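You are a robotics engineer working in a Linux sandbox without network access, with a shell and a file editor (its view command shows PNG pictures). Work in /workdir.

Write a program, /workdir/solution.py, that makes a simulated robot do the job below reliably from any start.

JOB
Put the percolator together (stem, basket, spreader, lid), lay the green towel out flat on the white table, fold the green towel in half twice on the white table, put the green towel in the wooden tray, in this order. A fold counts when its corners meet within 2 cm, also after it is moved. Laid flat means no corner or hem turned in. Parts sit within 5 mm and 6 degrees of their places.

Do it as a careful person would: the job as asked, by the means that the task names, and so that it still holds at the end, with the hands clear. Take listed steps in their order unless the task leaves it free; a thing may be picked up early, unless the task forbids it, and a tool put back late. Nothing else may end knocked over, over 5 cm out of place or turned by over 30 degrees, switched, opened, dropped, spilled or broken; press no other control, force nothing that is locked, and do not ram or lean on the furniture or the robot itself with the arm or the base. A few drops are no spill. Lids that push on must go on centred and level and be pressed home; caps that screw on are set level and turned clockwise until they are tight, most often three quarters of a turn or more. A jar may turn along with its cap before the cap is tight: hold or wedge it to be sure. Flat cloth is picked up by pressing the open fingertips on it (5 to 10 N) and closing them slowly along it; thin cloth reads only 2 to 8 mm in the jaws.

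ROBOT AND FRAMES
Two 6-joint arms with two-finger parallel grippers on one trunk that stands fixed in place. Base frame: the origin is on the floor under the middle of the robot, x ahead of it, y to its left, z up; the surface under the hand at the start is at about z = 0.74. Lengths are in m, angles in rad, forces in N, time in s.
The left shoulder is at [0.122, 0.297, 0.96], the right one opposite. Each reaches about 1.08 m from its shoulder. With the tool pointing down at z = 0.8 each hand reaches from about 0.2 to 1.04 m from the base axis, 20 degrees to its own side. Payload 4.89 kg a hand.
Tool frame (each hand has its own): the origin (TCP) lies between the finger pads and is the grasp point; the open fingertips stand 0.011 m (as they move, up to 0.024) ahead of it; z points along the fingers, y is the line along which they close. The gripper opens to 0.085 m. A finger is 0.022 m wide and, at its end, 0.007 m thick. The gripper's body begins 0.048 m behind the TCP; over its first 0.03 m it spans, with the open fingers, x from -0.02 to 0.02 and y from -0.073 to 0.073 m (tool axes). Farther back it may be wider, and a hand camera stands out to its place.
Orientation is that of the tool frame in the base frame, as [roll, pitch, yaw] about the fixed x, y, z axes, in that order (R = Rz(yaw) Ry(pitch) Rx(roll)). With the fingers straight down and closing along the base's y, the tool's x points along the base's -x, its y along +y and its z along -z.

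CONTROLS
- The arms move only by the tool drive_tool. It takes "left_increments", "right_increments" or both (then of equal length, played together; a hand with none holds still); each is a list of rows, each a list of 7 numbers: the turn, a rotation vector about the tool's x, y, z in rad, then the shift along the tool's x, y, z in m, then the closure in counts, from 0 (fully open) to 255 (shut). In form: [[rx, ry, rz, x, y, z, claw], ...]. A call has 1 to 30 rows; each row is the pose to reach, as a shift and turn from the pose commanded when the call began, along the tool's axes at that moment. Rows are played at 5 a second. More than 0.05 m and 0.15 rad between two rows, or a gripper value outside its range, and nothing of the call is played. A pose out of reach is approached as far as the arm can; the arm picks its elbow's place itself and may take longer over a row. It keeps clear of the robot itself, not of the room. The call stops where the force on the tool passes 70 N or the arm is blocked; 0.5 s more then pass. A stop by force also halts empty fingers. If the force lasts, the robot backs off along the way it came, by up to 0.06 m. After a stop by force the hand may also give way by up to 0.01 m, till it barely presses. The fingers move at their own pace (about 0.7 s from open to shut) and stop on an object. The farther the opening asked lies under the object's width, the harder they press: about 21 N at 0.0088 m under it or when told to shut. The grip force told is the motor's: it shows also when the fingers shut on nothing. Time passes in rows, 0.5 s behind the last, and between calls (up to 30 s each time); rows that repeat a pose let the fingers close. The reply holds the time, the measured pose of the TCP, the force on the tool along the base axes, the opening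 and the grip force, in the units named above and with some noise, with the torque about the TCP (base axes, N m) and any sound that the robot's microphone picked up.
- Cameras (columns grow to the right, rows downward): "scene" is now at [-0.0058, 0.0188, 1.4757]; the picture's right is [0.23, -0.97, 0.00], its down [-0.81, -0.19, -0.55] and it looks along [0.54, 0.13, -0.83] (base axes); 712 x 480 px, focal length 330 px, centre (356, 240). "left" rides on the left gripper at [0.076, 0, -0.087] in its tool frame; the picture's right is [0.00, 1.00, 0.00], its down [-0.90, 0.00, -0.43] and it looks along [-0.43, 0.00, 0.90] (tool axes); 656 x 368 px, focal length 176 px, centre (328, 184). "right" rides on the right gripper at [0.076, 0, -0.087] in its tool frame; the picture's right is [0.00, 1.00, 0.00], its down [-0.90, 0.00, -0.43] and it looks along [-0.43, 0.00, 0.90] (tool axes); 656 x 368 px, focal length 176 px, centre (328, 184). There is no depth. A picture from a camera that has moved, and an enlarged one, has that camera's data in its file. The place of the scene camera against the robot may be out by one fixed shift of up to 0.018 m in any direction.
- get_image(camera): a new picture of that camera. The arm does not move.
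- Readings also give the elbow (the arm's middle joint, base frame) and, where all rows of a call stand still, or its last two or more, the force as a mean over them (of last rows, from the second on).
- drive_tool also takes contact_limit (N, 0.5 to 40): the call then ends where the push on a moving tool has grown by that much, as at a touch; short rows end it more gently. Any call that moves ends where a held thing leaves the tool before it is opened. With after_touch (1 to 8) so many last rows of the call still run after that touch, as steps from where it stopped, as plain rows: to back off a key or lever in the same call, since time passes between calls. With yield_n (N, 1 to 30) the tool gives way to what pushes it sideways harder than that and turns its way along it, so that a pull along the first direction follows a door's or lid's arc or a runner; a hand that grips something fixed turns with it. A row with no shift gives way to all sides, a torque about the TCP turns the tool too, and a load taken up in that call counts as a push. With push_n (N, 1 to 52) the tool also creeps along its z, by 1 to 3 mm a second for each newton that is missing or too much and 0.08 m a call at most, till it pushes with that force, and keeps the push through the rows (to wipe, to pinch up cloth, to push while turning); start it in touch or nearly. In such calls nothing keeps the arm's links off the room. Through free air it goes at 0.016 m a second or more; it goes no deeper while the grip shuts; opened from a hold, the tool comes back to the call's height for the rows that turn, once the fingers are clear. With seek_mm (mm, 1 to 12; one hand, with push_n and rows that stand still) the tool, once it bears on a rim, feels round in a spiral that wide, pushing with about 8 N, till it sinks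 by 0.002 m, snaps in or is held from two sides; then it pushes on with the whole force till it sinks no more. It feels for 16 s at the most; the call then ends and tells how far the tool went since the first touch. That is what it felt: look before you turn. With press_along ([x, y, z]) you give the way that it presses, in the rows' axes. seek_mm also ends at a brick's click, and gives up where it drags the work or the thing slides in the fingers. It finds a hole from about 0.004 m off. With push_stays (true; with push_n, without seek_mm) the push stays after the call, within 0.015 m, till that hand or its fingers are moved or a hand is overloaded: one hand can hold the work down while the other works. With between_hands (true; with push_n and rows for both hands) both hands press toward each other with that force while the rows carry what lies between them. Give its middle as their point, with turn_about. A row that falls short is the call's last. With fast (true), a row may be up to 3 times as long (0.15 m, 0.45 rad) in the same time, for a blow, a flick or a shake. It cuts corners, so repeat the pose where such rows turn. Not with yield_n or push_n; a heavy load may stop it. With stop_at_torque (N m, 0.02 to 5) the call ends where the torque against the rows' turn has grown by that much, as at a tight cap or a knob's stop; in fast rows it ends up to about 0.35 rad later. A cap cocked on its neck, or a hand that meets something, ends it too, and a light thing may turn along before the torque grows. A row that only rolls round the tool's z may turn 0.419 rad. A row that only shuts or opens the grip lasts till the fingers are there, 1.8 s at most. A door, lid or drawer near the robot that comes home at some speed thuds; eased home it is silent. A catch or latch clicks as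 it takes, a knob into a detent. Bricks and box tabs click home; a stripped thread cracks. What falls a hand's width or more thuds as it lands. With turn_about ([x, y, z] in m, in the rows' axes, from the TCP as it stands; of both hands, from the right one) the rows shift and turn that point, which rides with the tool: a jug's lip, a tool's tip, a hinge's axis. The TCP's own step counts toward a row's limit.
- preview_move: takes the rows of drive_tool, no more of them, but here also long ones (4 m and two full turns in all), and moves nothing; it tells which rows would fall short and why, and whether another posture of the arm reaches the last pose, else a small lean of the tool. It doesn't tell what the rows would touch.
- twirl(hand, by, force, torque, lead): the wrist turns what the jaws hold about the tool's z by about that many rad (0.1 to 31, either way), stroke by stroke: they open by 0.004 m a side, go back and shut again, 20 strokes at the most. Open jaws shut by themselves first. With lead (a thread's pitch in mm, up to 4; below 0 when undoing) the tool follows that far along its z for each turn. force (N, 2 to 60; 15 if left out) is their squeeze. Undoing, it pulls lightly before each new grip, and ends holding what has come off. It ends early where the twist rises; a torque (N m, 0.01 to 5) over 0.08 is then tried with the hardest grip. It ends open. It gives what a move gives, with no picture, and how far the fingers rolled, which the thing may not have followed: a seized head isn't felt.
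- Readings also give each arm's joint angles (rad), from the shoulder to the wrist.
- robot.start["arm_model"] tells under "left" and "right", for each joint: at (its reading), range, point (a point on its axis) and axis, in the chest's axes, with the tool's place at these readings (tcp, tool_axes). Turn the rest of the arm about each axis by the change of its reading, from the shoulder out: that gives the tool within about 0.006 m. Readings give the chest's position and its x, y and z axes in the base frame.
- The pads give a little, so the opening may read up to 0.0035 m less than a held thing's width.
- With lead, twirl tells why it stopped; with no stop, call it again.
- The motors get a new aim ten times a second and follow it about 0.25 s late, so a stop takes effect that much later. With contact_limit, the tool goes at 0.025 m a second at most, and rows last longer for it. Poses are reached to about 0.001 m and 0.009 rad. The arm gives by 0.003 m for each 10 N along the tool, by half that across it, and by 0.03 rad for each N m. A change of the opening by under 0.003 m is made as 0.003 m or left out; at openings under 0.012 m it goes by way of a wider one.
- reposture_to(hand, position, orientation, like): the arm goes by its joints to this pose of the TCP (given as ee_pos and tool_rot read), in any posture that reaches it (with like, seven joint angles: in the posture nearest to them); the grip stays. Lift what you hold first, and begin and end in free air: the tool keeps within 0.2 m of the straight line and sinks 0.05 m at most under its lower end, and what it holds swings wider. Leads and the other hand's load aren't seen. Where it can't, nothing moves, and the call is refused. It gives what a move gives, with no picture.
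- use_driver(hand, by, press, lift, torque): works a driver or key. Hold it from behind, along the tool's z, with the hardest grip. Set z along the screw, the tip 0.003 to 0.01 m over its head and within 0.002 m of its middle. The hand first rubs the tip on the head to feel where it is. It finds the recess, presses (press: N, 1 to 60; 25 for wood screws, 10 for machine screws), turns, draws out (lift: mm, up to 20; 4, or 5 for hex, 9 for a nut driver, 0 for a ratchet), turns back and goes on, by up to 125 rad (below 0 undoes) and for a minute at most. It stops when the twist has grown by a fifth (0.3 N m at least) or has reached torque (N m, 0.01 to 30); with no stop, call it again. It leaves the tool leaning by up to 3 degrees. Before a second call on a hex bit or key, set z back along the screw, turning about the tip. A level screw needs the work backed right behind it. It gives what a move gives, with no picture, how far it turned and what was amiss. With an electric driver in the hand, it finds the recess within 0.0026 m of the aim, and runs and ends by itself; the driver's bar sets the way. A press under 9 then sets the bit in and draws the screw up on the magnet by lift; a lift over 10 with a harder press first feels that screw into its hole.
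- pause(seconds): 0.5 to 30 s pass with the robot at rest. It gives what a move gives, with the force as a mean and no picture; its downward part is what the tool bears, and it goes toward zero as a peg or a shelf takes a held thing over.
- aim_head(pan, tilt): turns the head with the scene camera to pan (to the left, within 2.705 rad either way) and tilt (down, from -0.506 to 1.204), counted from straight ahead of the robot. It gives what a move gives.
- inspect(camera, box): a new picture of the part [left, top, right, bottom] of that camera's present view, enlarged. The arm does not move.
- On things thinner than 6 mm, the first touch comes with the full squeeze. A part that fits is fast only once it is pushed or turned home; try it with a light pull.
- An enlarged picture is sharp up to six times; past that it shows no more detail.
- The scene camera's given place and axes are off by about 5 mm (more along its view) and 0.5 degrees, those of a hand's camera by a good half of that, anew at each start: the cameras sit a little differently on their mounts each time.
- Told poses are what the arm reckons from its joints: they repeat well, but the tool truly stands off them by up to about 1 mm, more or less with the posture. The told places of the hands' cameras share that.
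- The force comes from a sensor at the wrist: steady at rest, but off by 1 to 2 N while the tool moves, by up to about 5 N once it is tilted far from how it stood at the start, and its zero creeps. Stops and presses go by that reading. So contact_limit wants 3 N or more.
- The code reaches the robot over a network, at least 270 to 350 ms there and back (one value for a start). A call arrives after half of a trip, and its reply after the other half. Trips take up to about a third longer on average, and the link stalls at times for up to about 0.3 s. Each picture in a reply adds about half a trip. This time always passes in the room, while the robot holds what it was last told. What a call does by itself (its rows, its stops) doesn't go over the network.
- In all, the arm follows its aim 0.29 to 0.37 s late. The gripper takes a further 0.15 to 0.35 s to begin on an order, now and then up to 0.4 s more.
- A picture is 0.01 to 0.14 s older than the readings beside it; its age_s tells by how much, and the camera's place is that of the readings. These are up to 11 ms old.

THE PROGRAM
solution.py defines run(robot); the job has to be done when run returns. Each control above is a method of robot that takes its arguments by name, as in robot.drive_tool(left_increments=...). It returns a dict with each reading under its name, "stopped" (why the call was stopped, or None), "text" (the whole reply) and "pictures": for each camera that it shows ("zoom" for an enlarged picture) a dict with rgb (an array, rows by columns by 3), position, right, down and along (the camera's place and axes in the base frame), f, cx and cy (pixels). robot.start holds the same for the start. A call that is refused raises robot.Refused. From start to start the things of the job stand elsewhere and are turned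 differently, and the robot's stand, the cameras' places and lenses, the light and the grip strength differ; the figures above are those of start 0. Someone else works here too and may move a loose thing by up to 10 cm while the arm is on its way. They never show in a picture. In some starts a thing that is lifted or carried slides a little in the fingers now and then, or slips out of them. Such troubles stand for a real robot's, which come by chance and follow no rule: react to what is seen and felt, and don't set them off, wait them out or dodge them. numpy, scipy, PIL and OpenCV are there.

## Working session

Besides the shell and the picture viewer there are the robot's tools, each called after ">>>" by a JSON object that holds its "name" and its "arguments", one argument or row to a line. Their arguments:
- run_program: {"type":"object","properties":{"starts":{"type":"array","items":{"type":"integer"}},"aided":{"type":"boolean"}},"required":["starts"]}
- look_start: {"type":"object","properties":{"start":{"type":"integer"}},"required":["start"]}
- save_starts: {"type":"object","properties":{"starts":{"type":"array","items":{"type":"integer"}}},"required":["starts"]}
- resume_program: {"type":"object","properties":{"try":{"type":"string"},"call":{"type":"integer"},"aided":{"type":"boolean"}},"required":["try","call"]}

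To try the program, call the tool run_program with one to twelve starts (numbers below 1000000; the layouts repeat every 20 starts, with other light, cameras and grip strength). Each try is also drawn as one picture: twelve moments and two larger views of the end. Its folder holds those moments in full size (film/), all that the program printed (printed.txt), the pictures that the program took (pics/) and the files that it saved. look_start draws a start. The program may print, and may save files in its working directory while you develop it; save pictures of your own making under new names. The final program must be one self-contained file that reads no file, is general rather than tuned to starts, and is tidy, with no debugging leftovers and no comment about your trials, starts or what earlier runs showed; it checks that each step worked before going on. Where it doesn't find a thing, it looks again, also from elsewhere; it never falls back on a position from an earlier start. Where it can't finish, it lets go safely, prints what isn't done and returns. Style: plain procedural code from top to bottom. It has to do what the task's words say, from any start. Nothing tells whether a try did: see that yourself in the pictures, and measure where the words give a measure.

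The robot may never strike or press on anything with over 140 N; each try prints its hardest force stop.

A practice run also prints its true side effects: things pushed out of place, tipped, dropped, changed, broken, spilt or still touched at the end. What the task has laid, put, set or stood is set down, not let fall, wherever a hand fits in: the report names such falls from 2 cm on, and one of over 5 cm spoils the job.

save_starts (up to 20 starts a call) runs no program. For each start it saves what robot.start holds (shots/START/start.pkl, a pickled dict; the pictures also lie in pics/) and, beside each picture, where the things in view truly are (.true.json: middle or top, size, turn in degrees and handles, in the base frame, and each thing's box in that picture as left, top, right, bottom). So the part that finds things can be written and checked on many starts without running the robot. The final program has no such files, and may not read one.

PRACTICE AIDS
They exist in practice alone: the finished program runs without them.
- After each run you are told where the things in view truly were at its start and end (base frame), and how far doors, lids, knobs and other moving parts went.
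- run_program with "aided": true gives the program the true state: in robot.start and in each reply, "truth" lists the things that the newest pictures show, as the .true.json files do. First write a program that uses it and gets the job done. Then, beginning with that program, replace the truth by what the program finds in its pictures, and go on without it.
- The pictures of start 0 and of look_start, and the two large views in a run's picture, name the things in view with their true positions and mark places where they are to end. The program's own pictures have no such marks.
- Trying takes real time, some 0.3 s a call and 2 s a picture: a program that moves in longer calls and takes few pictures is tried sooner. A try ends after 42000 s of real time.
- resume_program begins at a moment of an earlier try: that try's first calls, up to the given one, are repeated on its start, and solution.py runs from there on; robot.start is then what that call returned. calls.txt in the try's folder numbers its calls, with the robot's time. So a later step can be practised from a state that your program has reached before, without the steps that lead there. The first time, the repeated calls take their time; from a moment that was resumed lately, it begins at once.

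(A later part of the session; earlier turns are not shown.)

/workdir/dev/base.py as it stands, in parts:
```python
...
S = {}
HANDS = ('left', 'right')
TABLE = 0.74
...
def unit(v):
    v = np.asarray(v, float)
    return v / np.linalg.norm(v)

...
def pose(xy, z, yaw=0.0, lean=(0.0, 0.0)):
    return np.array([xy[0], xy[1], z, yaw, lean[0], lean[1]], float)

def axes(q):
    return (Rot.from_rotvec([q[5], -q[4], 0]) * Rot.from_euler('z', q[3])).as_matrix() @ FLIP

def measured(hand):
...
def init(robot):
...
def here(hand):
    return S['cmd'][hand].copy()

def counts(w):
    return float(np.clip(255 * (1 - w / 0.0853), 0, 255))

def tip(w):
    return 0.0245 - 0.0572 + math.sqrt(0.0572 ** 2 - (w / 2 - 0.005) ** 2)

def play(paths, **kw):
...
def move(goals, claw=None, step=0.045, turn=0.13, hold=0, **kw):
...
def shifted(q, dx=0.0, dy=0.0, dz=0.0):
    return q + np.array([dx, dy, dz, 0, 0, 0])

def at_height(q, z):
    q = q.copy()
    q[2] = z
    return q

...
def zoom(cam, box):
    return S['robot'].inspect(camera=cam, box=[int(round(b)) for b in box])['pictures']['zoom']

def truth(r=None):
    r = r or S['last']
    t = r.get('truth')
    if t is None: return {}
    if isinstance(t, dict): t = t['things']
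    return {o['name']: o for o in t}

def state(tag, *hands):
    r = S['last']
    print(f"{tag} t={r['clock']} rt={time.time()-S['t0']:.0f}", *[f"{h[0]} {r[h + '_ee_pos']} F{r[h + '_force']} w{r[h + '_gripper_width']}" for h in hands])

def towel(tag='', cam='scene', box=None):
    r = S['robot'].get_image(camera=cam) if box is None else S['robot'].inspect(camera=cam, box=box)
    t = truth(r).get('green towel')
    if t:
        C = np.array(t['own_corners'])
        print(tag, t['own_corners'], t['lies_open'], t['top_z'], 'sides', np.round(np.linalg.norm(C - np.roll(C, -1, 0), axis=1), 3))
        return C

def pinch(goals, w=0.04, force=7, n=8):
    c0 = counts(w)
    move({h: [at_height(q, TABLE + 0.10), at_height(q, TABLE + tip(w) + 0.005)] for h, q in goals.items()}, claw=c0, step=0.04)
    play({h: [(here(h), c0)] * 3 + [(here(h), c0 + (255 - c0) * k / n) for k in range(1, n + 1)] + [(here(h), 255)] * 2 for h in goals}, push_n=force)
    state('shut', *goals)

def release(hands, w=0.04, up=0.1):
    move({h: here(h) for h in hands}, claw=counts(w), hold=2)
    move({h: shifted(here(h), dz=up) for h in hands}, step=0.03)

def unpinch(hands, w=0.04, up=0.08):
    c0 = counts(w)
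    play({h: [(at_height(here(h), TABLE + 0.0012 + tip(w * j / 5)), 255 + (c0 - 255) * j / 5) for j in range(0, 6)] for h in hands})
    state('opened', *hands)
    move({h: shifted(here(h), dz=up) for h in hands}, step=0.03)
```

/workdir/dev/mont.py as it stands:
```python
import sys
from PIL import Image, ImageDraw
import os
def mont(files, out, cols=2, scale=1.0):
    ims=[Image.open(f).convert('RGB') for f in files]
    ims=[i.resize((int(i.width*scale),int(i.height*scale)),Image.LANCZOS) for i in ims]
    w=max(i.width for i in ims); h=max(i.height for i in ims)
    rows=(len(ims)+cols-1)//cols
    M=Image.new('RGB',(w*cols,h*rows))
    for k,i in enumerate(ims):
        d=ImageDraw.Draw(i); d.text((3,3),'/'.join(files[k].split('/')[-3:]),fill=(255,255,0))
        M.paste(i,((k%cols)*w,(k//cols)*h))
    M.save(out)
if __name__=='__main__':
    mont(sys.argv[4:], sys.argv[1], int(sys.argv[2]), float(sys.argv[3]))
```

View /workdir/tmp/a.png

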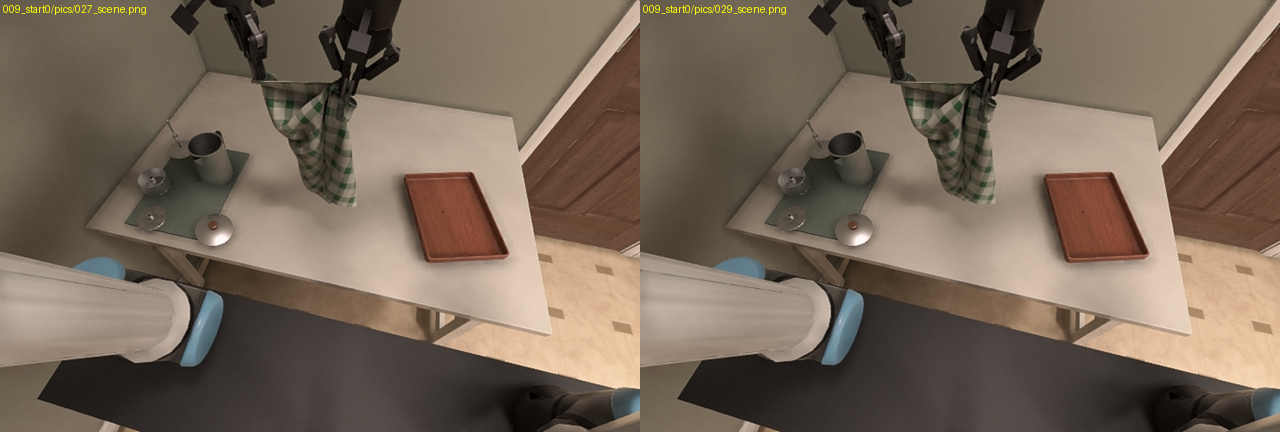

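```bash
cd /workdir; cat > dev/t6.py <<'E'
def run(robot):
    init(robot)
    C = np.array(truth()['green towel']['own_corners'])
    move({'right': pose((0.45, -0.2), 1.0), 'left': pose(C[0], 1.0, -0.35)})
    pinch({'left': pose(C[0, :2] - 0.033 * np.array([0.34, 0.94]), 0, -0.35)})
    move({'left': [pose((0.46, 0.35), 0.81, 0.2), pose((0.39, 0.31), 0.80, 1.0), pose((0.345, 0.255), 0.77, 1.8)]}, step=0.03)
    unpinch(['left'])
    move({'left': pose((0.48, 0.35), 0.98, 0)})
    C = towel('moved', 'left')
    robot.pause(seconds=0.5)
E
cat dev/base.py dev/t6.py > solution.py
```

```text
(no output)
```

>>> {"name": "run_program", "arguments": {
  "starts": [0],
  "aided": true
}}

```text
start 0: the program ran to its end; ended at 26 s after 9 calls; force stops 0; side effects: none; picture: runs/010_start0/film.png
truly, at the start (base frame, m): pump stem middle [0.611, 0.65, 0.811], turned 152.0 degrees; coffee basket middle [0.445, 0.648, 0.769], turned 88.0 degrees; spreader disc middle [0.333, 0.6, 0.757], turned -102.0 degrees; percolator lid middle [0.339, 0.403, 0.765], turned -118.0 degrees; green towel middle [0.541, 0.255, 0.757], its own corners [[0.518, 0.381, 0.741], [0.453, 0.284, 0.741], [0.621, 0.194, 0.741], [0.587, 0.373, 0.741]], 31% lying open; white table top [0.675, 0.145, 0.74], turned -90.0 degrees; linen tray top [0.554, -0.25, 0.745], turned -73.0 degrees; percolator pot middle [0.546, 0.485, 0.814], turned -90.0 degrees; draining board middle [0.475, 0.545, 0.744], turned -90.0 degrees; wooden tray middle [0.554, -0.25, 0.754], turned -73.0 degrees
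truly, at the end (base frame, m): pump stem middle [0.611, 0.65, 0.811], turned 152.0 degrees; coffee basket middle [0.445, 0.648, 0.769], turned 88.0 degrees; spreader disc middle [0.333, 0.6, 0.757], turned -102.0 degrees; percolator lid middle [0.339, 0.403, 0.765], turned -118.0 degrees; green towel middle [0.54, 0.263, 0.755], its own corners [[0.485, 0.396, 0.741], [0.451, 0.288, 0.741], [0.621, 0.194, 0.741], [0.603, 0.381, 0.741]], 33% lying open; white table top [0.675, 0.145, 0.74], turned -90.0 degrees; linen tray top [0.554, -0.25, 0.745], turned -73.0 degrees; percolator pot middle [0.546, 0.485, 0.814], turned -90.0 degrees; wooden tray middle [0.554, -0.25, 0.754], turned -73.0 degrees; draining board middle [0.475, 0.545, 0.744], turned -90.0 degrees
shut t=10.2 rt=27 l [0.5068, 0.3493, 0.7682] F[0.4, 0.2, 6.7] w0.0
opened t=18.4 rt=39 l [0.3443, 0.2558, 0.7638] F[0.3, 0.0, 0.3] w0.0396
moved [[0.485, 0.396, 0.741], [0.451, 0.288, 0.741], [0.621, 0.194, 0.741], [0.603, 0.381, 0.741]] 0.33 0.8 sides [0.113 0.194 0.188 0.119]
```

```bash
cd /workdir; R=$(ls -d runs/* | tail -1); python3 dev/mont.py tmp/a.png 1 1.3 $(ls $R/pics/*left.png | tail -n 1); tail -n 12 $R/calls.txt | tr '\n' ';'
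```

```text
1 2.4 s drive_tool;2 4.8 s drive_tool;3 10.2 s drive_tool;4 15.0 s drive_tool;5 18.4 s drive_tool;6 19.9 s drive_tool;7 23.8 s drive_tool;8 24.2 s get_image;9 25.7 s pause;
```

View /workdir/tmp/a.png

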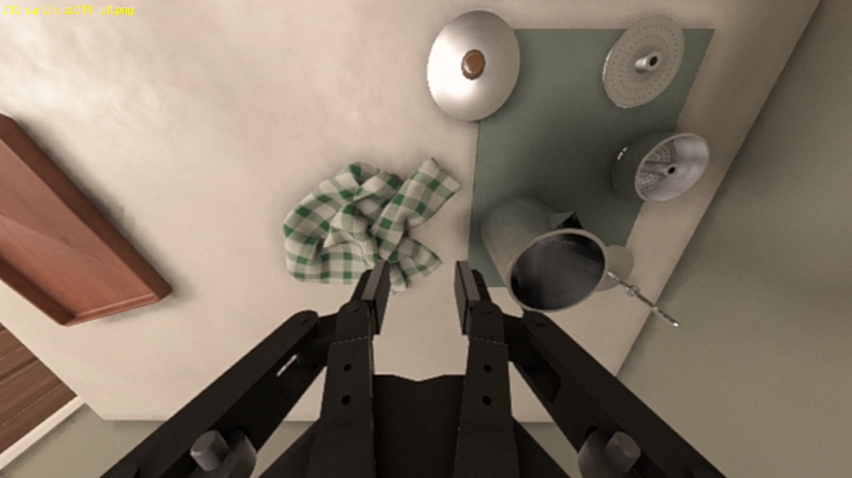

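```bash
cd /workdir; cat > dev/t6.py <<'E'
def run(robot):
    init(robot)
    C = towel('start', 'left')
    zoom('left', [200, 100, 400, 230])
    pinch({'left': pose(C[0, :2] - 0.03 * np.array([0.0, 1.0]), 0, 0)}, w=0.036)
    if S['last']['left_gripper_width'] < 0.001: return
    move({'left': [pose((0.44, 0.35), 0.81, 0.4), pose((0.39, 0.31), 0.80, 1.0), pose((0.345, 0.265), 0.77, 1.8)]}, step=0.03)
    unpinch(['left'], 0.036)
    move({'left': pose((0.48, 0.30), 0.98, 0)}, claw=0)
    C = towel('moved', 'left')
    robot.pause(seconds=0.5)
E
cat dev/base.py dev/t6.py > solution.py
```

```text
(no output)
```

>>> {"name": "resume_program", "arguments": {
  "try": "runs/010_start0",
  "call": 7,
  "aided": true
}}

```text
start 0: the program ran to its end; ended at 32 s after 4 calls; force stops 0; side effects: green towel is still touched; picture: runs/011_start0/film.png
truly, at the start (base frame, m): pump stem middle [0.611, 0.65, 0.811], turned 152.0 degrees; coffee basket middle [0.445, 0.648, 0.769], turned 88.0 degrees; spreader disc middle [0.333, 0.6, 0.757], turned -102.0 degrees; percolator lid middle [0.339, 0.403, 0.765], turned -118.0 degrees; green towel middle [0.541, 0.255, 0.757], its own corners [[0.518, 0.381, 0.741], [0.453, 0.284, 0.741], [0.621, 0.194, 0.741], [0.587, 0.373, 0.741]], 31% lying open; white table top [0.675, 0.145, 0.74], turned -90.0 degrees; linen tray top [0.554, -0.25, 0.745], turned -73.0 degrees; percolator pot middle [0.546, 0.485, 0.814], turned -90.0 degrees; draining board middle [0.475, 0.545, 0.744], turned -90.0 degrees; wooden tray middle [0.554, -0.25, 0.754], turned -73.0 degrees
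truly, at the end (base frame, m): pump stem middle [0.611, 0.65, 0.811], turned 152.0 degrees; coffee basket middle [0.445, 0.648, 0.769], turned 88.0 degrees; spreader disc middle [0.333, 0.6, 0.757], turned -102.0 degrees; percolator lid middle [0.339, 0.403, 0.765], turned -118.0 degrees; green towel middle [0.538, 0.272, 0.753], its own corners [[0.489, 0.409, 0.741], [0.447, 0.294, 0.741], [0.619, 0.195, 0.741], [0.619, 0.387, 0.742]], 35% lying open; white table top [0.675, 0.145, 0.74], turned -90.0 degrees; linen tray top [0.554, -0.25, 0.745], turned -73.0 degrees; percolator pot middle [0.546, 0.485, 0.814], turned -90.0 degrees; draining board middle [0.475, 0.545, 0.744], turned -90.0 degrees; wooden tray middle [0.554, -0.25, 0.754], turned -73.0 degrees
start [[0.485, 0.396, 0.741], [0.451, 0.288, 0.741], [0.621, 0.194, 0.741], [0.603, 0.381, 0.741]] 0.33 0.8 sides [0.113 0.194 0.188 0.119]
shut t=32.2 rt=27 l [0.4848, 0.3655, 0.7677] F[-0.7, -0.5, 5.8] w0.0
```

```bash
cd /workdir; R=$(ls -d runs/* | tail -1); python3 dev/mont.py tmp/a.png 2 1 $(ls $R/pics/*png | tail -n 2); tail -n 4 $R/calls.txt | tr '\n' ';'
```

```text
8 24.2 s get_image;9 24.7 s inspect;10 27.1 s drive_tool;11 32.2 s drive_tool;
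```

View /workdir/tmp/a.png

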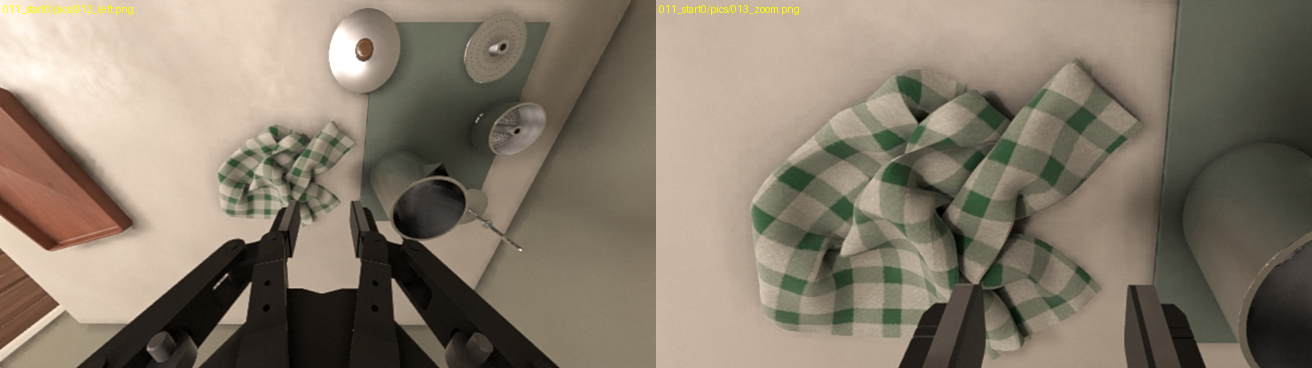

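```bash
cd /workdir; cat > dev/t6.py <<'E'
def load(h):
    r = S['last']; R = axes(here(h))
    return np.round(R.T @ (np.array(r[h + '_force']) - S['zero'][0]), 1), np.round(R.T @ (np.array(r[h + '_wrist_torque']) - S['zero'][1]), 3)
def run(robot):
    init(robot)
    C = towel('start', 'left')
    w = 0.036; c0 = counts(w); h = 'left'
    q = pose(C[0, :2] - 0.03 * np.array([0.0, 1.0]), 0, 0)
    move({h: [at_height(q, TABLE + 0.10), at_height(q, TABLE + tip(w) + 0.012)]}, claw=c0, step=0.04, hold=2)
    S['zero'] = np.array(S['last'][h + '_force']), np.array(S['last'][h + '_wrist_torque'])
    print(S['zero'])
    play({h: [(here(h), c0)] * 3}, push_n=8)
    state('pressed', h); print(load(h), measured(h))
    for k in range(3):
        F, T = load(h)
        arm = T[0] / max(-F[2], 1)
        print('arm', arm)
        if abs(arm) < 0.012: break
        q = here(h); q[5] += 0.05 * np.sign(arm)
        play({h: [(q, c0)] * 3}, push_n=8)
        state('rolled', h); print(load(h), measured(h))
    n = 8
    play({h: [(here(h), c0 + (255 - c0) * k / n) for k in range(1, n + 1)] + [(here(h), 255)] * 2}, push_n=8)
    state('shut', h)
    zoom('left', [228, 130, 428, 250])
    if S['last']['left_gripper_width'] < 0.001: return
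    move({'left': [pose((0.44, 0.35), 0.81, 0.4), pose((0.39, 0.31), 0.80, 1.0), pose((0.345, 0.265), 0.77, 1.8)]}, step=0.03)
    unpinch(['left'], 0.036)
    move({'left': pose((0.48, 0.30), 0.98, 0)}, claw=0)
    C = towel('moved', 'left')
    robot.pause(seconds=0.5)
E
cat dev/base.py dev/t6.py > solution.py
```

```text
(no output)
```

>>> {"name": "resume_program", "arguments": {
  "try": "runs/010_start0",
  "call": 7,
  "aided": true
}}

```text
start 0: the program ran to its end; ended at 34 s after 5 calls; force stops 0; side effects: green towel is still touched; picture: runs/012_start0/film.png
truly, at the start (base frame, m): pump stem middle [0.611, 0.65, 0.811], turned 152.0 degrees; coffee basket middle [0.445, 0.648, 0.769], turned 88.0 degrees; spreader disc middle [0.333, 0.6, 0.757], turned -102.0 degrees; percolator lid middle [0.339, 0.403, 0.765], turned -118.0 degrees; green towel middle [0.541, 0.255, 0.757], its own corners [[0.518, 0.381, 0.741], [0.453, 0.284, 0.741], [0.621, 0.194, 0.741], [0.587, 0.373, 0.741]], 31% lying open; white table top [0.675, 0.145, 0.74], turned -90.0 degrees; linen tray top [0.554, -0.25, 0.745], turned -73.0 degrees; percolator pot middle [0.546, 0.485, 0.814], turned -90.0 degrees; draining board middle [0.475, 0.545, 0.744], turned -90.0 degrees; wooden tray middle [0.554, -0.25, 0.754], turned -73.0 degrees
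truly, at the end (base frame, m): pump stem middle [0.611, 0.65, 0.811], turned 152.0 degrees; coffee basket middle [0.445, 0.648, 0.769], turned 88.0 degrees; spreader disc middle [0.333, 0.6, 0.757], turned -102.0 degrees; percolator lid middle [0.339, 0.403, 0.765], turned -118.0 degrees; green towel middle [0.539, 0.272, 0.753], its own corners [[0.489, 0.41, 0.741], [0.447, 0.294, 0.741], [0.619, 0.195, 0.741], [0.618, 0.387, 0.742]], 35% lying open; white table top [0.675, 0.145, 0.74], turned -90.0 degrees; linen tray top [0.554, -0.25, 0.745], turned -73.0 degrees; percolator pot middle [0.546, 0.485, 0.814], turned -90.0 degrees; draining board middle [0.475, 0.545, 0.744], turned -90.0 degrees; wooden tray middle [0.554, -0.25, 0.754], turned -73.0 degrees
start [[0.485, 0.396, 0.741], [0.451, 0.288, 0.741], [0.621, 0.194, 0.741], [0.603, 0.381, 0.741]] 0.33 0.8 sides [0.113 0.194 0.188 0.119]
(array([0.3, 0.1, 0.7]), array([0.01, 0.03, 0.01]))
pressed t=28.5 rt=11 l [0.4855, 0.3659, 0.7679] F[-0.1, 0.0, 1.1] w0.0356
(array([ 0.4, -0.1, -0.4]), array([ 0.01, -0.06,  0.  ])) [4.85500000e-01 3.65900000e-01 7.67900000e-01 5.59346828e-03
 3.99765908e-03 4.29711623e-04]
arm 0.01
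shut t=32.9 rt=28 l [0.4853, 0.366, 0.7674] F[-0.4, -1.6, 7.9] w0.0
```

```bash
cd /workdir; python3 - <<'E'
s=open('dev/t6.py').read()
s=s.replace("""    play({h: [(here(h), c0)] * 3}, push_n=8)
    state('pressed', h); print(load(h), measured(h))
""","""    for k in range(3):
        play({h: [(here(h), c0)] * 6}, push_n=8)
        state('pressed', h); print(load(h), S['last']['text'].split(chr(10))[0][:300])
        if load(h)[0][2] < -6: break
""").replace("play({h: [(q, c0)] * 3}, push_n=8)","play({h: [(q, c0)] * 5}, push_n=8)").replace(", measured(h))",")")
open('dev/t6.py','w').write(s)
E
cat dev/base.py dev/t6.py > solution.py
```

```text
(no output)
```

>>> {"name": "resume_program", "arguments": {
  "try": "runs/010_start0",
  "call": 7,
  "aided": true
}}

```text
start 0: the program ran to its end; ended at 40 s after 8 calls; force stops 0; side effects: green towel is still touched; picture: runs/013_start0/film.png
truly, at the start (base frame, m): pump stem middle [0.611, 0.65, 0.811], turned 152.0 degrees; coffee basket middle [0.445, 0.648, 0.769], turned 88.0 degrees; spreader disc middle [0.333, 0.6, 0.757], turned -102.0 degrees; percolator lid middle [0.339, 0.403, 0.765], turned -118.0 degrees; green towel middle [0.541, 0.255, 0.757], its own corners [[0.518, 0.381, 0.741], [0.453, 0.284, 0.741], [0.621, 0.194, 0.741], [0.587, 0.373, 0.741]], 31% lying open; white table top [0.675, 0.145, 0.74], turned -90.0 degrees; linen tray top [0.554, -0.25, 0.745], turned -73.0 degrees; percolator pot middle [0.546, 0.485, 0.814], turned -90.0 degrees; draining board middle [0.475, 0.545, 0.744], turned -90.0 degrees; wooden tray middle [0.554, -0.25, 0.754], turned -73.0 degrees
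truly, at the end (base frame, m): pump stem middle [0.611, 0.65, 0.811], turned 152.0 degrees; coffee basket middle [0.445, 0.648, 0.769], turned 88.0 degrees; spreader disc middle [0.333, 0.6, 0.757], turned -102.0 degrees; percolator lid middle [0.339, 0.403, 0.765], turned -118.0 degrees; green towel middle [0.538, 0.276, 0.753], its own corners [[0.491, 0.408, 0.741], [0.445, 0.298, 0.741], [0.618, 0.196, 0.741], [0.626, 0.389, 0.742]], 35% lying open; white table top [0.675, 0.145, 0.74], turned -90.0 degrees; linen tray top [0.554, -0.25, 0.745], turned -73.0 degrees; percolator pot middle [0.546, 0.485, 0.814], turned -90.0 degrees; draining board middle [0.475, 0.545, 0.744], turned -90.0 degrees; wooden tray middle [0.554, -0.25, 0.754], turned -73.0 degrees
start [[0.485, 0.396, 0.741], [0.451, 0.288, 0.741], [0.621, 0.194, 0.741], [0.603, 0.381, 0.741]] 0.33 0.8 sides [0.113 0.194 0.188 0.119]
(array([0.3, 0.1, 0.7]), array([0.01, 0.03, 0.01]))
pressed t=29.1 rt=11 l [0.4854, 0.3658, 0.7664] F[0.6, 0.3, 7.2] w0.036
(array([-0.3,  0.2, -6.5]), array([ 0.13, -0.06, -0.01])) clock: 29.1
arm 0.02
rolled t=31.1 rt=18 l [0.4857, 0.3658, 0.7676] F[-0.9, -1.2, 8.4] w0.036
(array([ 1.2, -0.9, -7.8]), array([ 0.22 , -0.072,  0.036]))
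arm 0.028205128205128206
rolled t=33.0 rt=26 l [0.4853, 0.3655, 0.7684] F[0.7, -1.9, 7.9] w0.036
(array([-0.4, -1.3, -7.4]), array([ 0.2  , -0.09 , -0.009]))
arm 0.02702702702702703
rolled t=35.1 rt=34 l [0.4856, 0.3653, 0.7695] F[0.3, -1.9, 8.5] w0.036
(array([ 0. , -0.8, -8. ]), array([ 0.26 , -0.021,  0.007]))
shut t=38.9 rt=47 l [0.485, 0.3659, 0.7679] F[-0.1, -0.8, 8.7] w0.0
```

```bash
cd /workdir; sed -i 's/q\[5\] += 0.05/q[5] -= 0.05/' dev/t6.py; cat dev/base.py dev/t6.py > solution.py
```

```text
(no output)
```

>>> {"name": "resume_program", "arguments": {
  "try": "runs/010_start0",
  "call": 7,
  "aided": true
}}

```text
start 0: the program ran to its end; ended at 36 s after 6 calls; force stops 0; side effects: green towel is still touched; picture: runs/014_start0/film.png
truly, at the start (base frame, m): pump stem middle [0.611, 0.65, 0.811], turned 152.0 degrees; coffee basket middle [0.445, 0.648, 0.769], turned 88.0 degrees; spreader disc middle [0.333, 0.6, 0.757], turned -102.0 degrees; percolator lid middle [0.339, 0.403, 0.765], turned -118.0 degrees; green towel middle [0.541, 0.255, 0.757], its own corners [[0.518, 0.381, 0.741], [0.453, 0.284, 0.741], [0.621, 0.194, 0.741], [0.587, 0.373, 0.741]], 31% lying open; white table top [0.675, 0.145, 0.74], turned -90.0 degrees; linen tray top [0.554, -0.25, 0.745], turned -73.0 degrees; percolator pot middle [0.546, 0.485, 0.814], turned -90.0 degrees; draining board middle [0.475, 0.545, 0.744], turned -90.0 degrees; wooden tray middle [0.554, -0.25, 0.754], turned -73.0 degrees
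truly, at the end (base frame, m): pump stem middle [0.611, 0.65, 0.811], turned 152.0 degrees; coffee basket middle [0.445, 0.648, 0.769], turned 88.0 degrees; spreader disc middle [0.333, 0.6, 0.757], turned -102.0 degrees; percolator lid middle [0.339, 0.403, 0.765], turned -118.0 degrees; green towel middle [0.54, 0.269, 0.753], its own corners [[0.495, 0.395, 0.741], [0.449, 0.29, 0.741], [0.62, 0.194, 0.741], [0.616, 0.386, 0.742]], 33% lying open; white table top [0.675, 0.145, 0.74], turned -90.0 degrees; linen tray top [0.554, -0.25, 0.745], turned -73.0 degrees; percolator pot middle [0.546, 0.485, 0.814], turned -90.0 degrees; draining board middle [0.475, 0.545, 0.744], turned -90.0 degrees; wooden tray middle [0.554, -0.25, 0.754], turned -73.0 degrees
start [[0.485, 0.396, 0.741], [0.451, 0.288, 0.741], [0.621, 0.194, 0.741], [0.603, 0.381, 0.741]] 0.33 0.8 sides [0.113 0.194 0.188 0.119]
(array([0.3, 0.1, 0.7]), array([0.01, 0.03, 0.01]))
pressed t=29.1 rt=12 l [0.4854, 0.3658, 0.7664] F[0.7, 0.3, 7.1] w0.036
(array([-0.4,  0.2, -6.4]), array([ 0.13, -0.05, -0.01])) clock: 29.1
arm 0.0203125
rolled t=31.1 rt=20 l [0.4856, 0.3667, 0.7663] F[0.5, 0.4, 7.8] w0.036
(array([-0.2, -0.1, -7.1]), array([-0.06, -0.01,  0.  ]))
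arm -0.008450704225352114
shut t=35.9 rt=38 l [0.4855, 0.3662, 0.767] F[-1.1, -0.3, 8.6] w0.0
```

```bash
cd /workdir; R=$(ls -d runs/* | tail -1); python3 dev/mont.py tmp/a.png 2 1 $(ls $R/pics/*png | tail -n 2); tail -n 4 $R/calls.txt | tr '\n' ';'
```

```text
10 29.1 s drive_tool;11 31.1 s drive_tool;12 35.9 s drive_tool;13 36.2 s inspect;
```

View /workdir/tmp/a.png

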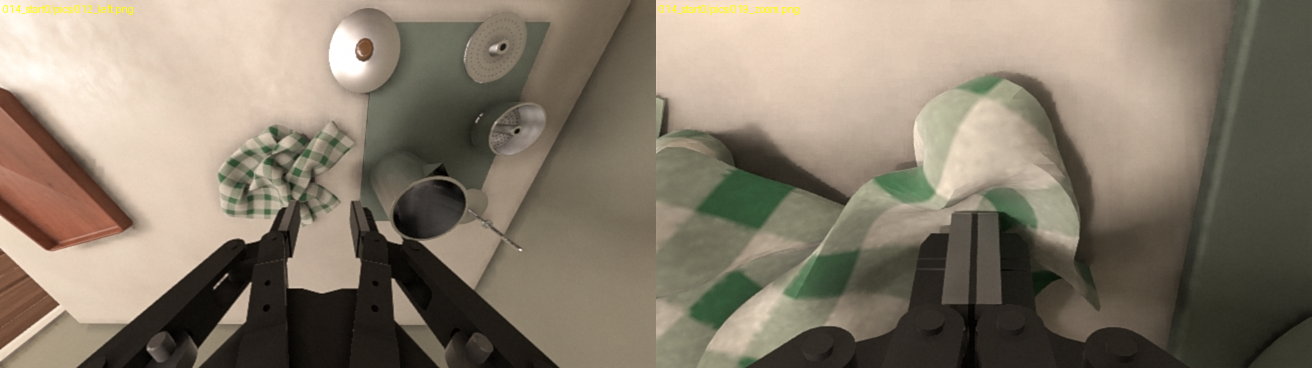

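```bash
cd /workdir; sed -i 's/w = 0.036; c0/w = 0.06; c0/; s/- 0.03 \* np/- 0.042 * np/; s/push_n=8/push_n=10/g; s/q\[5\] -= 0.05/q[5] -= 0.035/; s/abs(arm) < 0.012/abs(arm) < 0.022/; s/unpinch(\[.left.\], 0.036)/unpinch(["left"], 0.06)/' dev/t6.py; cat dev/base.py dev/t6.py > solution.py
```

```text
(no output)
```

>>> {"name": "resume_program", "arguments": {
  "try": "runs/010_start0",
  "call": 7,
  "aided": true
}}

```text
start 0: the program ran to its end; ended at 59 s after 14 calls; force stops 0; side effects: none; picture: runs/015_start0/film.png
truly, at the start (base frame, m): pump stem middle [0.611, 0.65, 0.811], turned 152.0 degrees; coffee basket middle [0.445, 0.648, 0.769], turned 88.0 degrees; spreader disc middle [0.333, 0.6, 0.757], turned -102.0 degrees; percolator lid middle [0.339, 0.403, 0.765], turned -118.0 degrees; green towel middle [0.541, 0.255, 0.757], its own corners [[0.518, 0.381, 0.741], [0.453, 0.284, 0.741], [0.621, 0.194, 0.741], [0.587, 0.373, 0.741]], 31% lying open; white table top [0.675, 0.145, 0.74], turned -90.0 degrees; linen tray top [0.554, -0.25, 0.745], turned -73.0 degrees; percolator pot middle [0.546, 0.485, 0.814], turned -90.0 degrees; draining board middle [0.475, 0.545, 0.744], turned -90.0 degrees; wooden tray middle [0.554, -0.25, 0.754], turned -73.0 degrees
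truly, at the end (base frame, m): pump stem middle [0.611, 0.65, 0.811], turned 152.0 degrees; coffee basket middle [0.445, 0.648, 0.769], turned 88.0 degrees; spreader disc middle [0.333, 0.6, 0.757], turned -102.0 degrees; percolator lid middle [0.339, 0.403, 0.765], turned -118.0 degrees; green towel middle [0.457, 0.273, 0.751], its own corners [[0.31, 0.257, 0.741], [0.398, 0.247, 0.741], [0.607, 0.229, 0.741], [0.487, 0.431, 0.759]], 38% lying open; white table top [0.675, 0.145, 0.74], turned -90.0 degrees; linen tray top [0.554, -0.25, 0.745], turned -73.0 degrees; percolator pot middle [0.546, 0.485, 0.814], turned -90.0 degrees; wooden tray middle [0.554, -0.25, 0.754], turned -73.0 degrees; draining board middle [0.475, 0.545, 0.744], turned -90.0 degrees
start [[0.485, 0.396, 0.741], [0.451, 0.288, 0.741], [0.621, 0.194, 0.741], [0.603, 0.381, 0.741]] 0.33 0.8 sides [0.113 0.194 0.188 0.119]
(array([0.2, 0. , 0.5]), array([0.  , 0.03, 0.01]))
pressed t=29.1 rt=11 l [0.4856, 0.3537, 0.7616] F[-1.5, -0.4, 8.7] w0.0608
(array([ 1.7, -0.4, -8.2]), array([0.2 , 0.02, 0.03])) clock: 29.1
arm 0.02439024390243903
rolled t=31.1 rt=16 l [0.4857, 0.3545, 0.7619] F[-1.4, 1.2, 9.6] w0.0608
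(array([ 1.6,  0.9, -9.1]), array([-0.23 ,  0.029, -0.041]))
arm -0.025274725274725275
rolled t=33.0 rt=23 l [0.4853, 0.3538, 0.7617] F[-0.1, -0.6, 8.5] w0.0608
(array([ 0.3, -0.6, -8. ]), array([ 0.18, -0.05, -0.01]))
arm 0.0225
rolled t=35.1 rt=32 l [0.4855, 0.3546, 0.7617] F[-0.3, 1.1, 10.5] w0.0612
(array([  0.5,   0.7, -10. ]), array([-0.19 , -0.1  ,  0.003]))
shut t=44.3 rt=79 l [0.4855, 0.3549, 0.7674] F[0.0, 0.9, 10.3] w0.006
opened t=52.0 rt=123 l [0.3456, 0.2635, 0.7609] F[-0.6, 0.8, 10.4] w0.062
stopped: stopped in row 3 (left hand): the held thing left the tool; the commanded pose is now the measured one
moved [[0.31, 0.257, 0.741], [0.398, 0.247, 0.741], [0.607, 0.229, 0.741], [0.487, 0.431, 0.759]] 0.38 0.788 sides [0.089 0.21  0.236 0.249]
```

```bash
cd /workdir; R=$(ls -d runs/* | tail -1); python3 dev/mont.py tmp/a.png 2 1 $(ls $R/pics/*png | tail -n 2); tail -n 4 $R/calls.txt | tr '\n' ';'
```

```text
18 53.4 s drive_tool;19 57.2 s drive_tool;20 57.5 s get_image;21 59.0 s pause;
```

View /workdir/tmp/a.png

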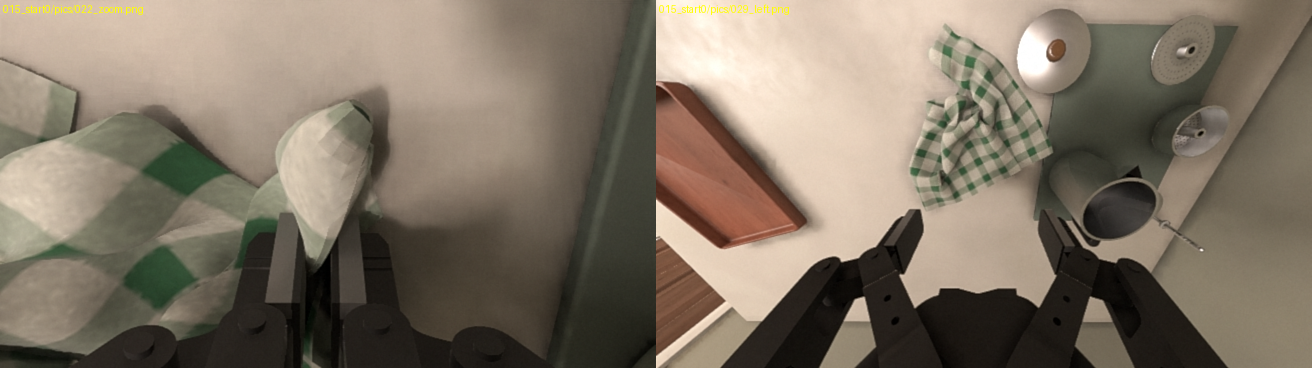

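```bash
cd /workdir; python3 - <<'E'
s=open('dev/base.py').read()
a=s.index('def pinch('); b=s.index('def release(')
s=s[:a]+'''def pinch(goals, w=0.05, force=9, n=8):
    c0 = counts(w)
    move({h: [at_height(q, TABLE + 0.08), at_height(q, TABLE + tip(w) + 0.005)] for h, q in goals.items()}, claw=c0, step=0.04)
    play({h: [(here(h), c0)] * 6 + [(here(h), c0 + (255 - c0) * k / n) for k in range(1, n + 1)] + [(here(h), 255)] for h in goals}, push_n=force)
    state('shut', *goals)

'''+s[b:]
s=s.replace("TABLE + 0.0012 + tip","TABLE + 0.002 + tip")
open('dev/base.py','w').write(s)
E
cat > dev/t6.py <<'E'
def run(robot):
    init(robot)
    C = towel('start', 'left')
    move({'left': pose((0.55, 0.48), 1.05, 0), 'right': pose((0.36, 0.2), 0.95, 1.8)})
    pinch({'right': pose(C[0, :2] + 0.036 * np.array([0.97, 0.25]), 0, 1.8)})
    if S['last']['right_gripper_width'] < 0.001: return
    move({'right': [pose((0.345, 0.24), 0.79, 1.9), pose((0.36, 0.15), 0.79, 2.2), pose((0.40, 0.05), 0.79, 2.4)]}, step=0.03)
    move({'left': pose((0.5, 0.3), 0.98, 0)})
    C = towel('moved', 'left')
    robot.pause(seconds=0.5)
E
cat dev/base.py dev/t6.py > solution.py
```

```text
(no output)
```

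>>> {"name": "resume_program", "arguments": {
  "try": "runs/015_start0",
  "call": 19,
  "aided": true
}}

```text
start 0: the program ran to its end; ended at 81 s after 8 calls; force stops 0; side effects: green towel is still touched; picture: runs/016_start0/film.png
truly, at the start (base frame, m): pump stem middle [0.611, 0.65, 0.811], turned 152.0 degrees; coffee basket middle [0.445, 0.648, 0.769], turned 88.0 degrees; spreader disc middle [0.333, 0.6, 0.757], turned -102.0 degrees; percolator lid middle [0.339, 0.403, 0.765], turned -118.0 degrees; green towel middle [0.541, 0.255, 0.757], its own corners [[0.518, 0.381, 0.741], [0.453, 0.284, 0.741], [0.621, 0.194, 0.741], [0.587, 0.373, 0.741]], 31% lying open; white table top [0.675, 0.145, 0.74], turned -90.0 degrees; linen tray top [0.554, -0.25, 0.745], turned -73.0 degrees; percolator pot middle [0.546, 0.485, 0.814], turned -90.0 degrees; draining board middle [0.475, 0.545, 0.744], turned -90.0 degrees; wooden tray middle [0.554, -0.25, 0.754], turned -73.0 degrees
truly, at the end (base frame, m): pump stem middle [0.611, 0.65, 0.811], turned 152.0 degrees; coffee basket middle [0.445, 0.648, 0.769], turned 88.0 degrees; spreader disc middle [0.333, 0.6, 0.757], turned -102.0 degrees; percolator lid middle [0.339, 0.403, 0.765], turned -118.0 degrees; green towel middle [0.445, 0.151, 0.752], its own corners [[0.401, 0.038, 0.741], [0.446, 0.075, 0.741], [0.572, 0.283, 0.741], [0.311, 0.245, 0.744]], 38% lying open; white table top [0.675, 0.145, 0.74], turned -90.0 degrees; linen tray top [0.554, -0.25, 0.745], turned -73.0 degrees; percolator pot middle [0.546, 0.485, 0.814], turned -90.0 degrees; wooden tray middle [0.554, -0.25, 0.754], turned -73.0 degrees; draining board middle [0.475, 0.545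, 0.744], turned -90.0 degrees
start [[0.31, 0.257, 0.741], [0.398, 0.247, 0.741], [0.607, 0.229, 0.741], [0.487, 0.431, 0.759]] 0.38 0.788 sides [0.089 0.21  0.236 0.249]
shut t=74.4 rt=54 r [0.3461, 0.2676, 0.7672] F[0.4, -1.8, 10.2] w0.008
moved [[0.401, 0.038, 0.741], [0.446, 0.075, 0.741], [0.572, 0.283, 0.741], [0.311, 0.245, 0.744]] 0.38 0.785 sides [0.058 0.243 0.264 0.226]
```

```bash
cd /workdir; R=$(ls -d runs/* | tail -1); python3 dev/mont.py tmp/a.png 2 1 $(ls $R/pics/*png | tail -n 2); tail -n 4 $R/calls.txt | tr '\n' ';'
```

```text
24 77.4 s drive_tool;25 79.3 s drive_tool;26 79.7 s get_image;27 81.2 s pause;
```

View /workdir/tmp/a.png

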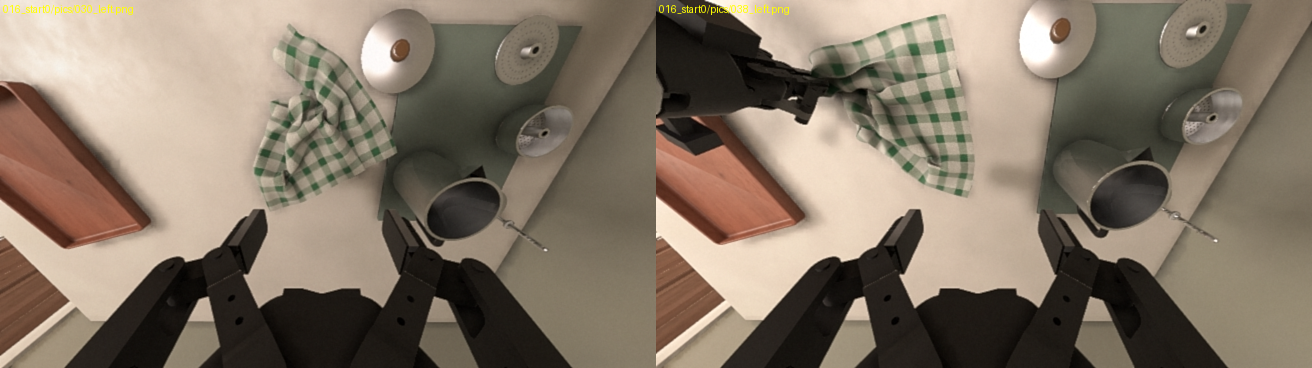

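```bash
cd /workdir; cat >> dev/base.py <<'E'

def pull():
    r = S['last']
    d = unit(here('left')[:3] - here('right')[:3])
    return 0.5 * (np.array(r['right_force']) - np.array(r['left_force'])) @ d
E
cat > dev/t6.py <<'E'
def run(robot):
    init(robot)
    C = towel('start', 'left')
    b = unit([0.62, -0.78])
    yaw = math.atan2(b[0], -b[1])
    move({'left': pose((0.36, 0.27), 0.9, yaw)})
    pinch({'left': pose(C[3, :2] + 0.038 * b, 0, yaw)})
    if S['last']['left_gripper_width'] < 0.001: return
    move({'left': [pose((0.35, 0.215), 0.85, yaw, (0, -0.1)), pose((0.40, 0.22), 1.2, 0, (0, -0.15))], 'right': [pose((0.385, 0.07), 0.85, 2.0, (0, 0.1)), pose((0.40, 0.07), 1.2, 1.5, (0, 0.15))]}, step=0.035, hold=2)
    state('hang', *HANDS)
    for k in range(6):
        print(pull())
        if pull() > 1.0: break
        move({'left': shifted(here('left'), dy=0.004), 'right': shifted(here('right'), dy=-0.004)}, hold=2)
    state('taut', *HANDS)
    towel('taut')
    robot.pause(seconds=0.5)
E
cat dev/base.py dev/t6.py > solution.py
```

```text
(no output)
```

>>> {"name": "resume_program", "arguments": {
  "try": "runs/016_start0",
  "call": 25,
  "aided": true
}}

```text
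start 0: the program ran to its end; ended at 103 s after 11 calls; force stops 0; side effects: green towel is still touched; picture: runs/017_start0/film.png
truly, at the start (base frame, m): pump stem middle [0.611, 0.65, 0.811], turned 152.0 degrees; coffee basket middle [0.445, 0.648, 0.769], turned 88.0 degrees; spreader disc middle [0.333, 0.6, 0.757], turned -102.0 degrees; percolator lid middle [0.339, 0.403, 0.765], turned -118.0 degrees; green towel middle [0.541, 0.255, 0.757], its own corners [[0.518, 0.381, 0.741], [0.453, 0.284, 0.741], [0.621, 0.194, 0.741], [0.587, 0.373, 0.741]], 31% lying open; white table top [0.675, 0.145, 0.74], turned -90.0 degrees; linen tray top [0.554, -0.25, 0.745], turned -73.0 degrees; percolator pot middle [0.546, 0.485, 0.814], turned -90.0 degrees; draining board middle [0.475, 0.545, 0.744], turned -90.0 degrees; wooden tray middle [0.554, -0.25, 0.754], turned -73.0 degrees
truly, at the end (base frame, m): pump stem middle [0.611, 0.65, 0.811], turned 152.0 degrees; coffee basket middle [0.445, 0.648, 0.769], turned 88.0 degrees; spreader disc middle [0.333, 0.6, 0.757], turned -102.0 degrees; percolator lid middle [0.339, 0.403, 0.765], turned -118.0 degrees; green towel middle [0.411, 0.129, 1.042], its own corners [[0.387, 0.046, 1.149], [0.391, 0.141, 0.898], [0.427, 0.171, 0.786], [0.409, 0.245, 1.153]], 13% lying open; white table top [0.675, 0.145, 0.74], turned -90.0 degrees; linen tray top [0.554, -0.25, 0.745], turned -73.0 degrees
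start [[0.401, 0.038, 0.741], [0.446, 0.075, 0.741], [0.572, 0.283, 0.741], [0.311, 0.245, 0.744]] 0.38 0.785 sides [0.058 0.243 0.264 0.226]
shut t=90.4 rt=52 l [0.3343, 0.2139, 0.7658] F[-1.7, -1.2, 19.1] w0.0028
hang t=94.8 rt=74 l [0.4011, 0.2228, 1.1983] F[-0.2, -0.4, -0.4] w0.0028 r [0.4016, 0.0714, 1.1996] F[-0.5, 0.0, -0.1] w0.006
0.19919896819857597
0.14742222651008488
0.04710111754540552
0.3493048363684765
1.3499338076454543
taut t=101.2 rt=101 l [0.401, 0.239, 1.1982] F[0.3, -1.2, -0.1] w0.0028 r [0.401, 0.0553, 1.1997] F[-0.2, 1.5, 0.1] w0.006
taut [[0.387, 0.046, 1.149], [0.392, 0.14, 0.898], [0.426, 0.171, 0.786], [0.409, 0.245, 1.153]] 0.13 1.198 sides [0.268 0.121 0.375 0.2  ]
```

```bash
cd /workdir; R=$(ls -d runs/* | tail -1); python3 dev/mont.py tmp/a.png 1 1 $(ls $R/pics/*png | tail -n 1); tail -n 4 $R/calls.txt | tr '\n' ';'
```

```text
33 99.6 s drive_tool;34 101.2 s drive_tool;35 101.6 s get_image;36 103.1 s pause;
```

View /workdir/tmp/a.png

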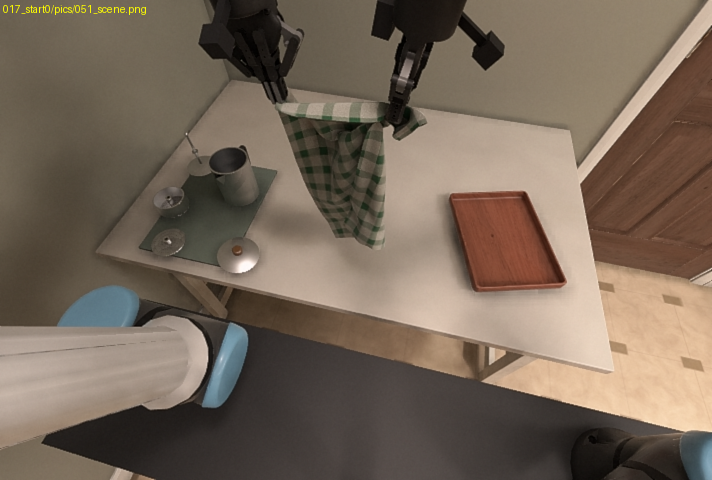

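```bash
cd /workdir; cat > dev/t6.py <<'E'
def run(robot):
    init(robot)
    def via(h, x, z):
        q = here(h); q[0] = x; q[2] = z; q[1] -= 0.01
        return q
    move({h: [via(h, 0.31, 1.17), via(h, 0.33, 1.12), via(h, 0.66, 0.82), via(h, 0.72, 0.79), via(h, 0.74, 0.772)] for h in HANDS}, step=0.035)
    state('laid', *HANDS)
    towel('laid')
    move({h: here(h) for h in HANDS}, claw=counts(0.04), hold=2)
    move({h: shifted(here(h), dz=0.08) for h in HANDS})
    move({'left': pose((0.52, 0.14), 1.05, 0), 'right': pose((0.5, -0.3), 1.0, 0)}, claw=0)
    towel('laid', 'left')
    robot.pause(seconds=0.5)
E
cat dev/base.py dev/t6.py > solution.py
```

```text
(no output)
```

>>> {"name": "resume_program", "arguments": {
  "try": "runs/017_start0",
  "call": 34,
  "aided": true
}}

```text
start 0: the program ran to its end; ended at 116 s after 7 calls; force stops 0; side effects: none; picture: runs/018_start0/film.png
truly, at the start (base frame, m): pump stem middle [0.611, 0.65, 0.811], turned 152.0 degrees; coffee basket middle [0.445, 0.648, 0.769], turned 88.0 degrees; spreader disc middle [0.333, 0.6, 0.757], turned -102.0 degrees; percolator lid middle [0.339, 0.403, 0.765], turned -118.0 degrees; green towel middle [0.541, 0.255, 0.757], its own corners [[0.518, 0.381, 0.741], [0.453, 0.284, 0.741], [0.621, 0.194, 0.741], [0.587, 0.373, 0.741]], 31% lying open; white table top [0.675, 0.145, 0.74], turned -90.0 degrees; linen tray top [0.554, -0.25, 0.745], turned -73.0 degrees; percolator pot middle [0.546, 0.485, 0.814], turned -90.0 degrees; draining board middle [0.475, 0.545, 0.744], turned -90.0 degrees; wooden tray middle [0.554, -0.25, 0.754], turned -73.0 degrees
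truly, at the end (base frame, m): pump stem middle [0.611, 0.65, 0.811], turned 152.0 degrees; coffee basket middle [0.445, 0.648, 0.769], turned 88.0 degrees; spreader disc middle [0.333, 0.6, 0.757], turned -102.0 degrees; percolator lid middle [0.339, 0.403, 0.765], turned -118.0 degrees; green towel middle [0.622, 0.126, 0.746], its own corners [[0.692, 0.028, 0.743], [0.467, 0.145, 0.744], [0.382, 0.202, 0.741], [0.742, 0.253, 0.743]], 57% lying open; white table top [0.675, 0.145, 0.74], turned -90.0 degrees; linen tray top [0.554, -0.25, 0.745], turned -73.0 degrees; wooden tray middle [0.554, -0.25, 0.754], turned -73.0 degrees; percolator pot middle [0.546, 0.485, 0.814], turned -90.0 degrees
laid t=106.4 rt=20 l [0.7384, 0.2283, 0.7709] F[0.1, -1.5, 0.6] w0.0028 r [0.7397, 0.044, 0.772] F[-0.8, 1.4, 1.1] w0.0064
laid [[0.705, 0.04, 0.746], [0.467, 0.145, 0.744], [0.382, 0.202, 0.741], [0.744, 0.246, 0.743]] 0.56 0.771 sides [0.26  0.102 0.365 0.21 ]
laid [[0.692, 0.028, 0.743], [0.467, 0.145, 0.744], [0.382, 0.202, 0.741], [0.742, 0.253, 0.743]] 0.57 0.775 sides [0.254 0.102 0.364 0.23 ]
```

```bash
cd /workdir; R=$(ls -d runs/* | tail -1); python3 dev/mont.py tmp/a.png 2 1 $(ls $R/pics/*png | tail -n 2); tail -n 4 $R/calls.txt | tr '\n' ';'
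```

```text
38 110.7 s drive_tool;39 114.1 s drive_tool;40 114.4 s get_image;41 115.9 s pause;
```

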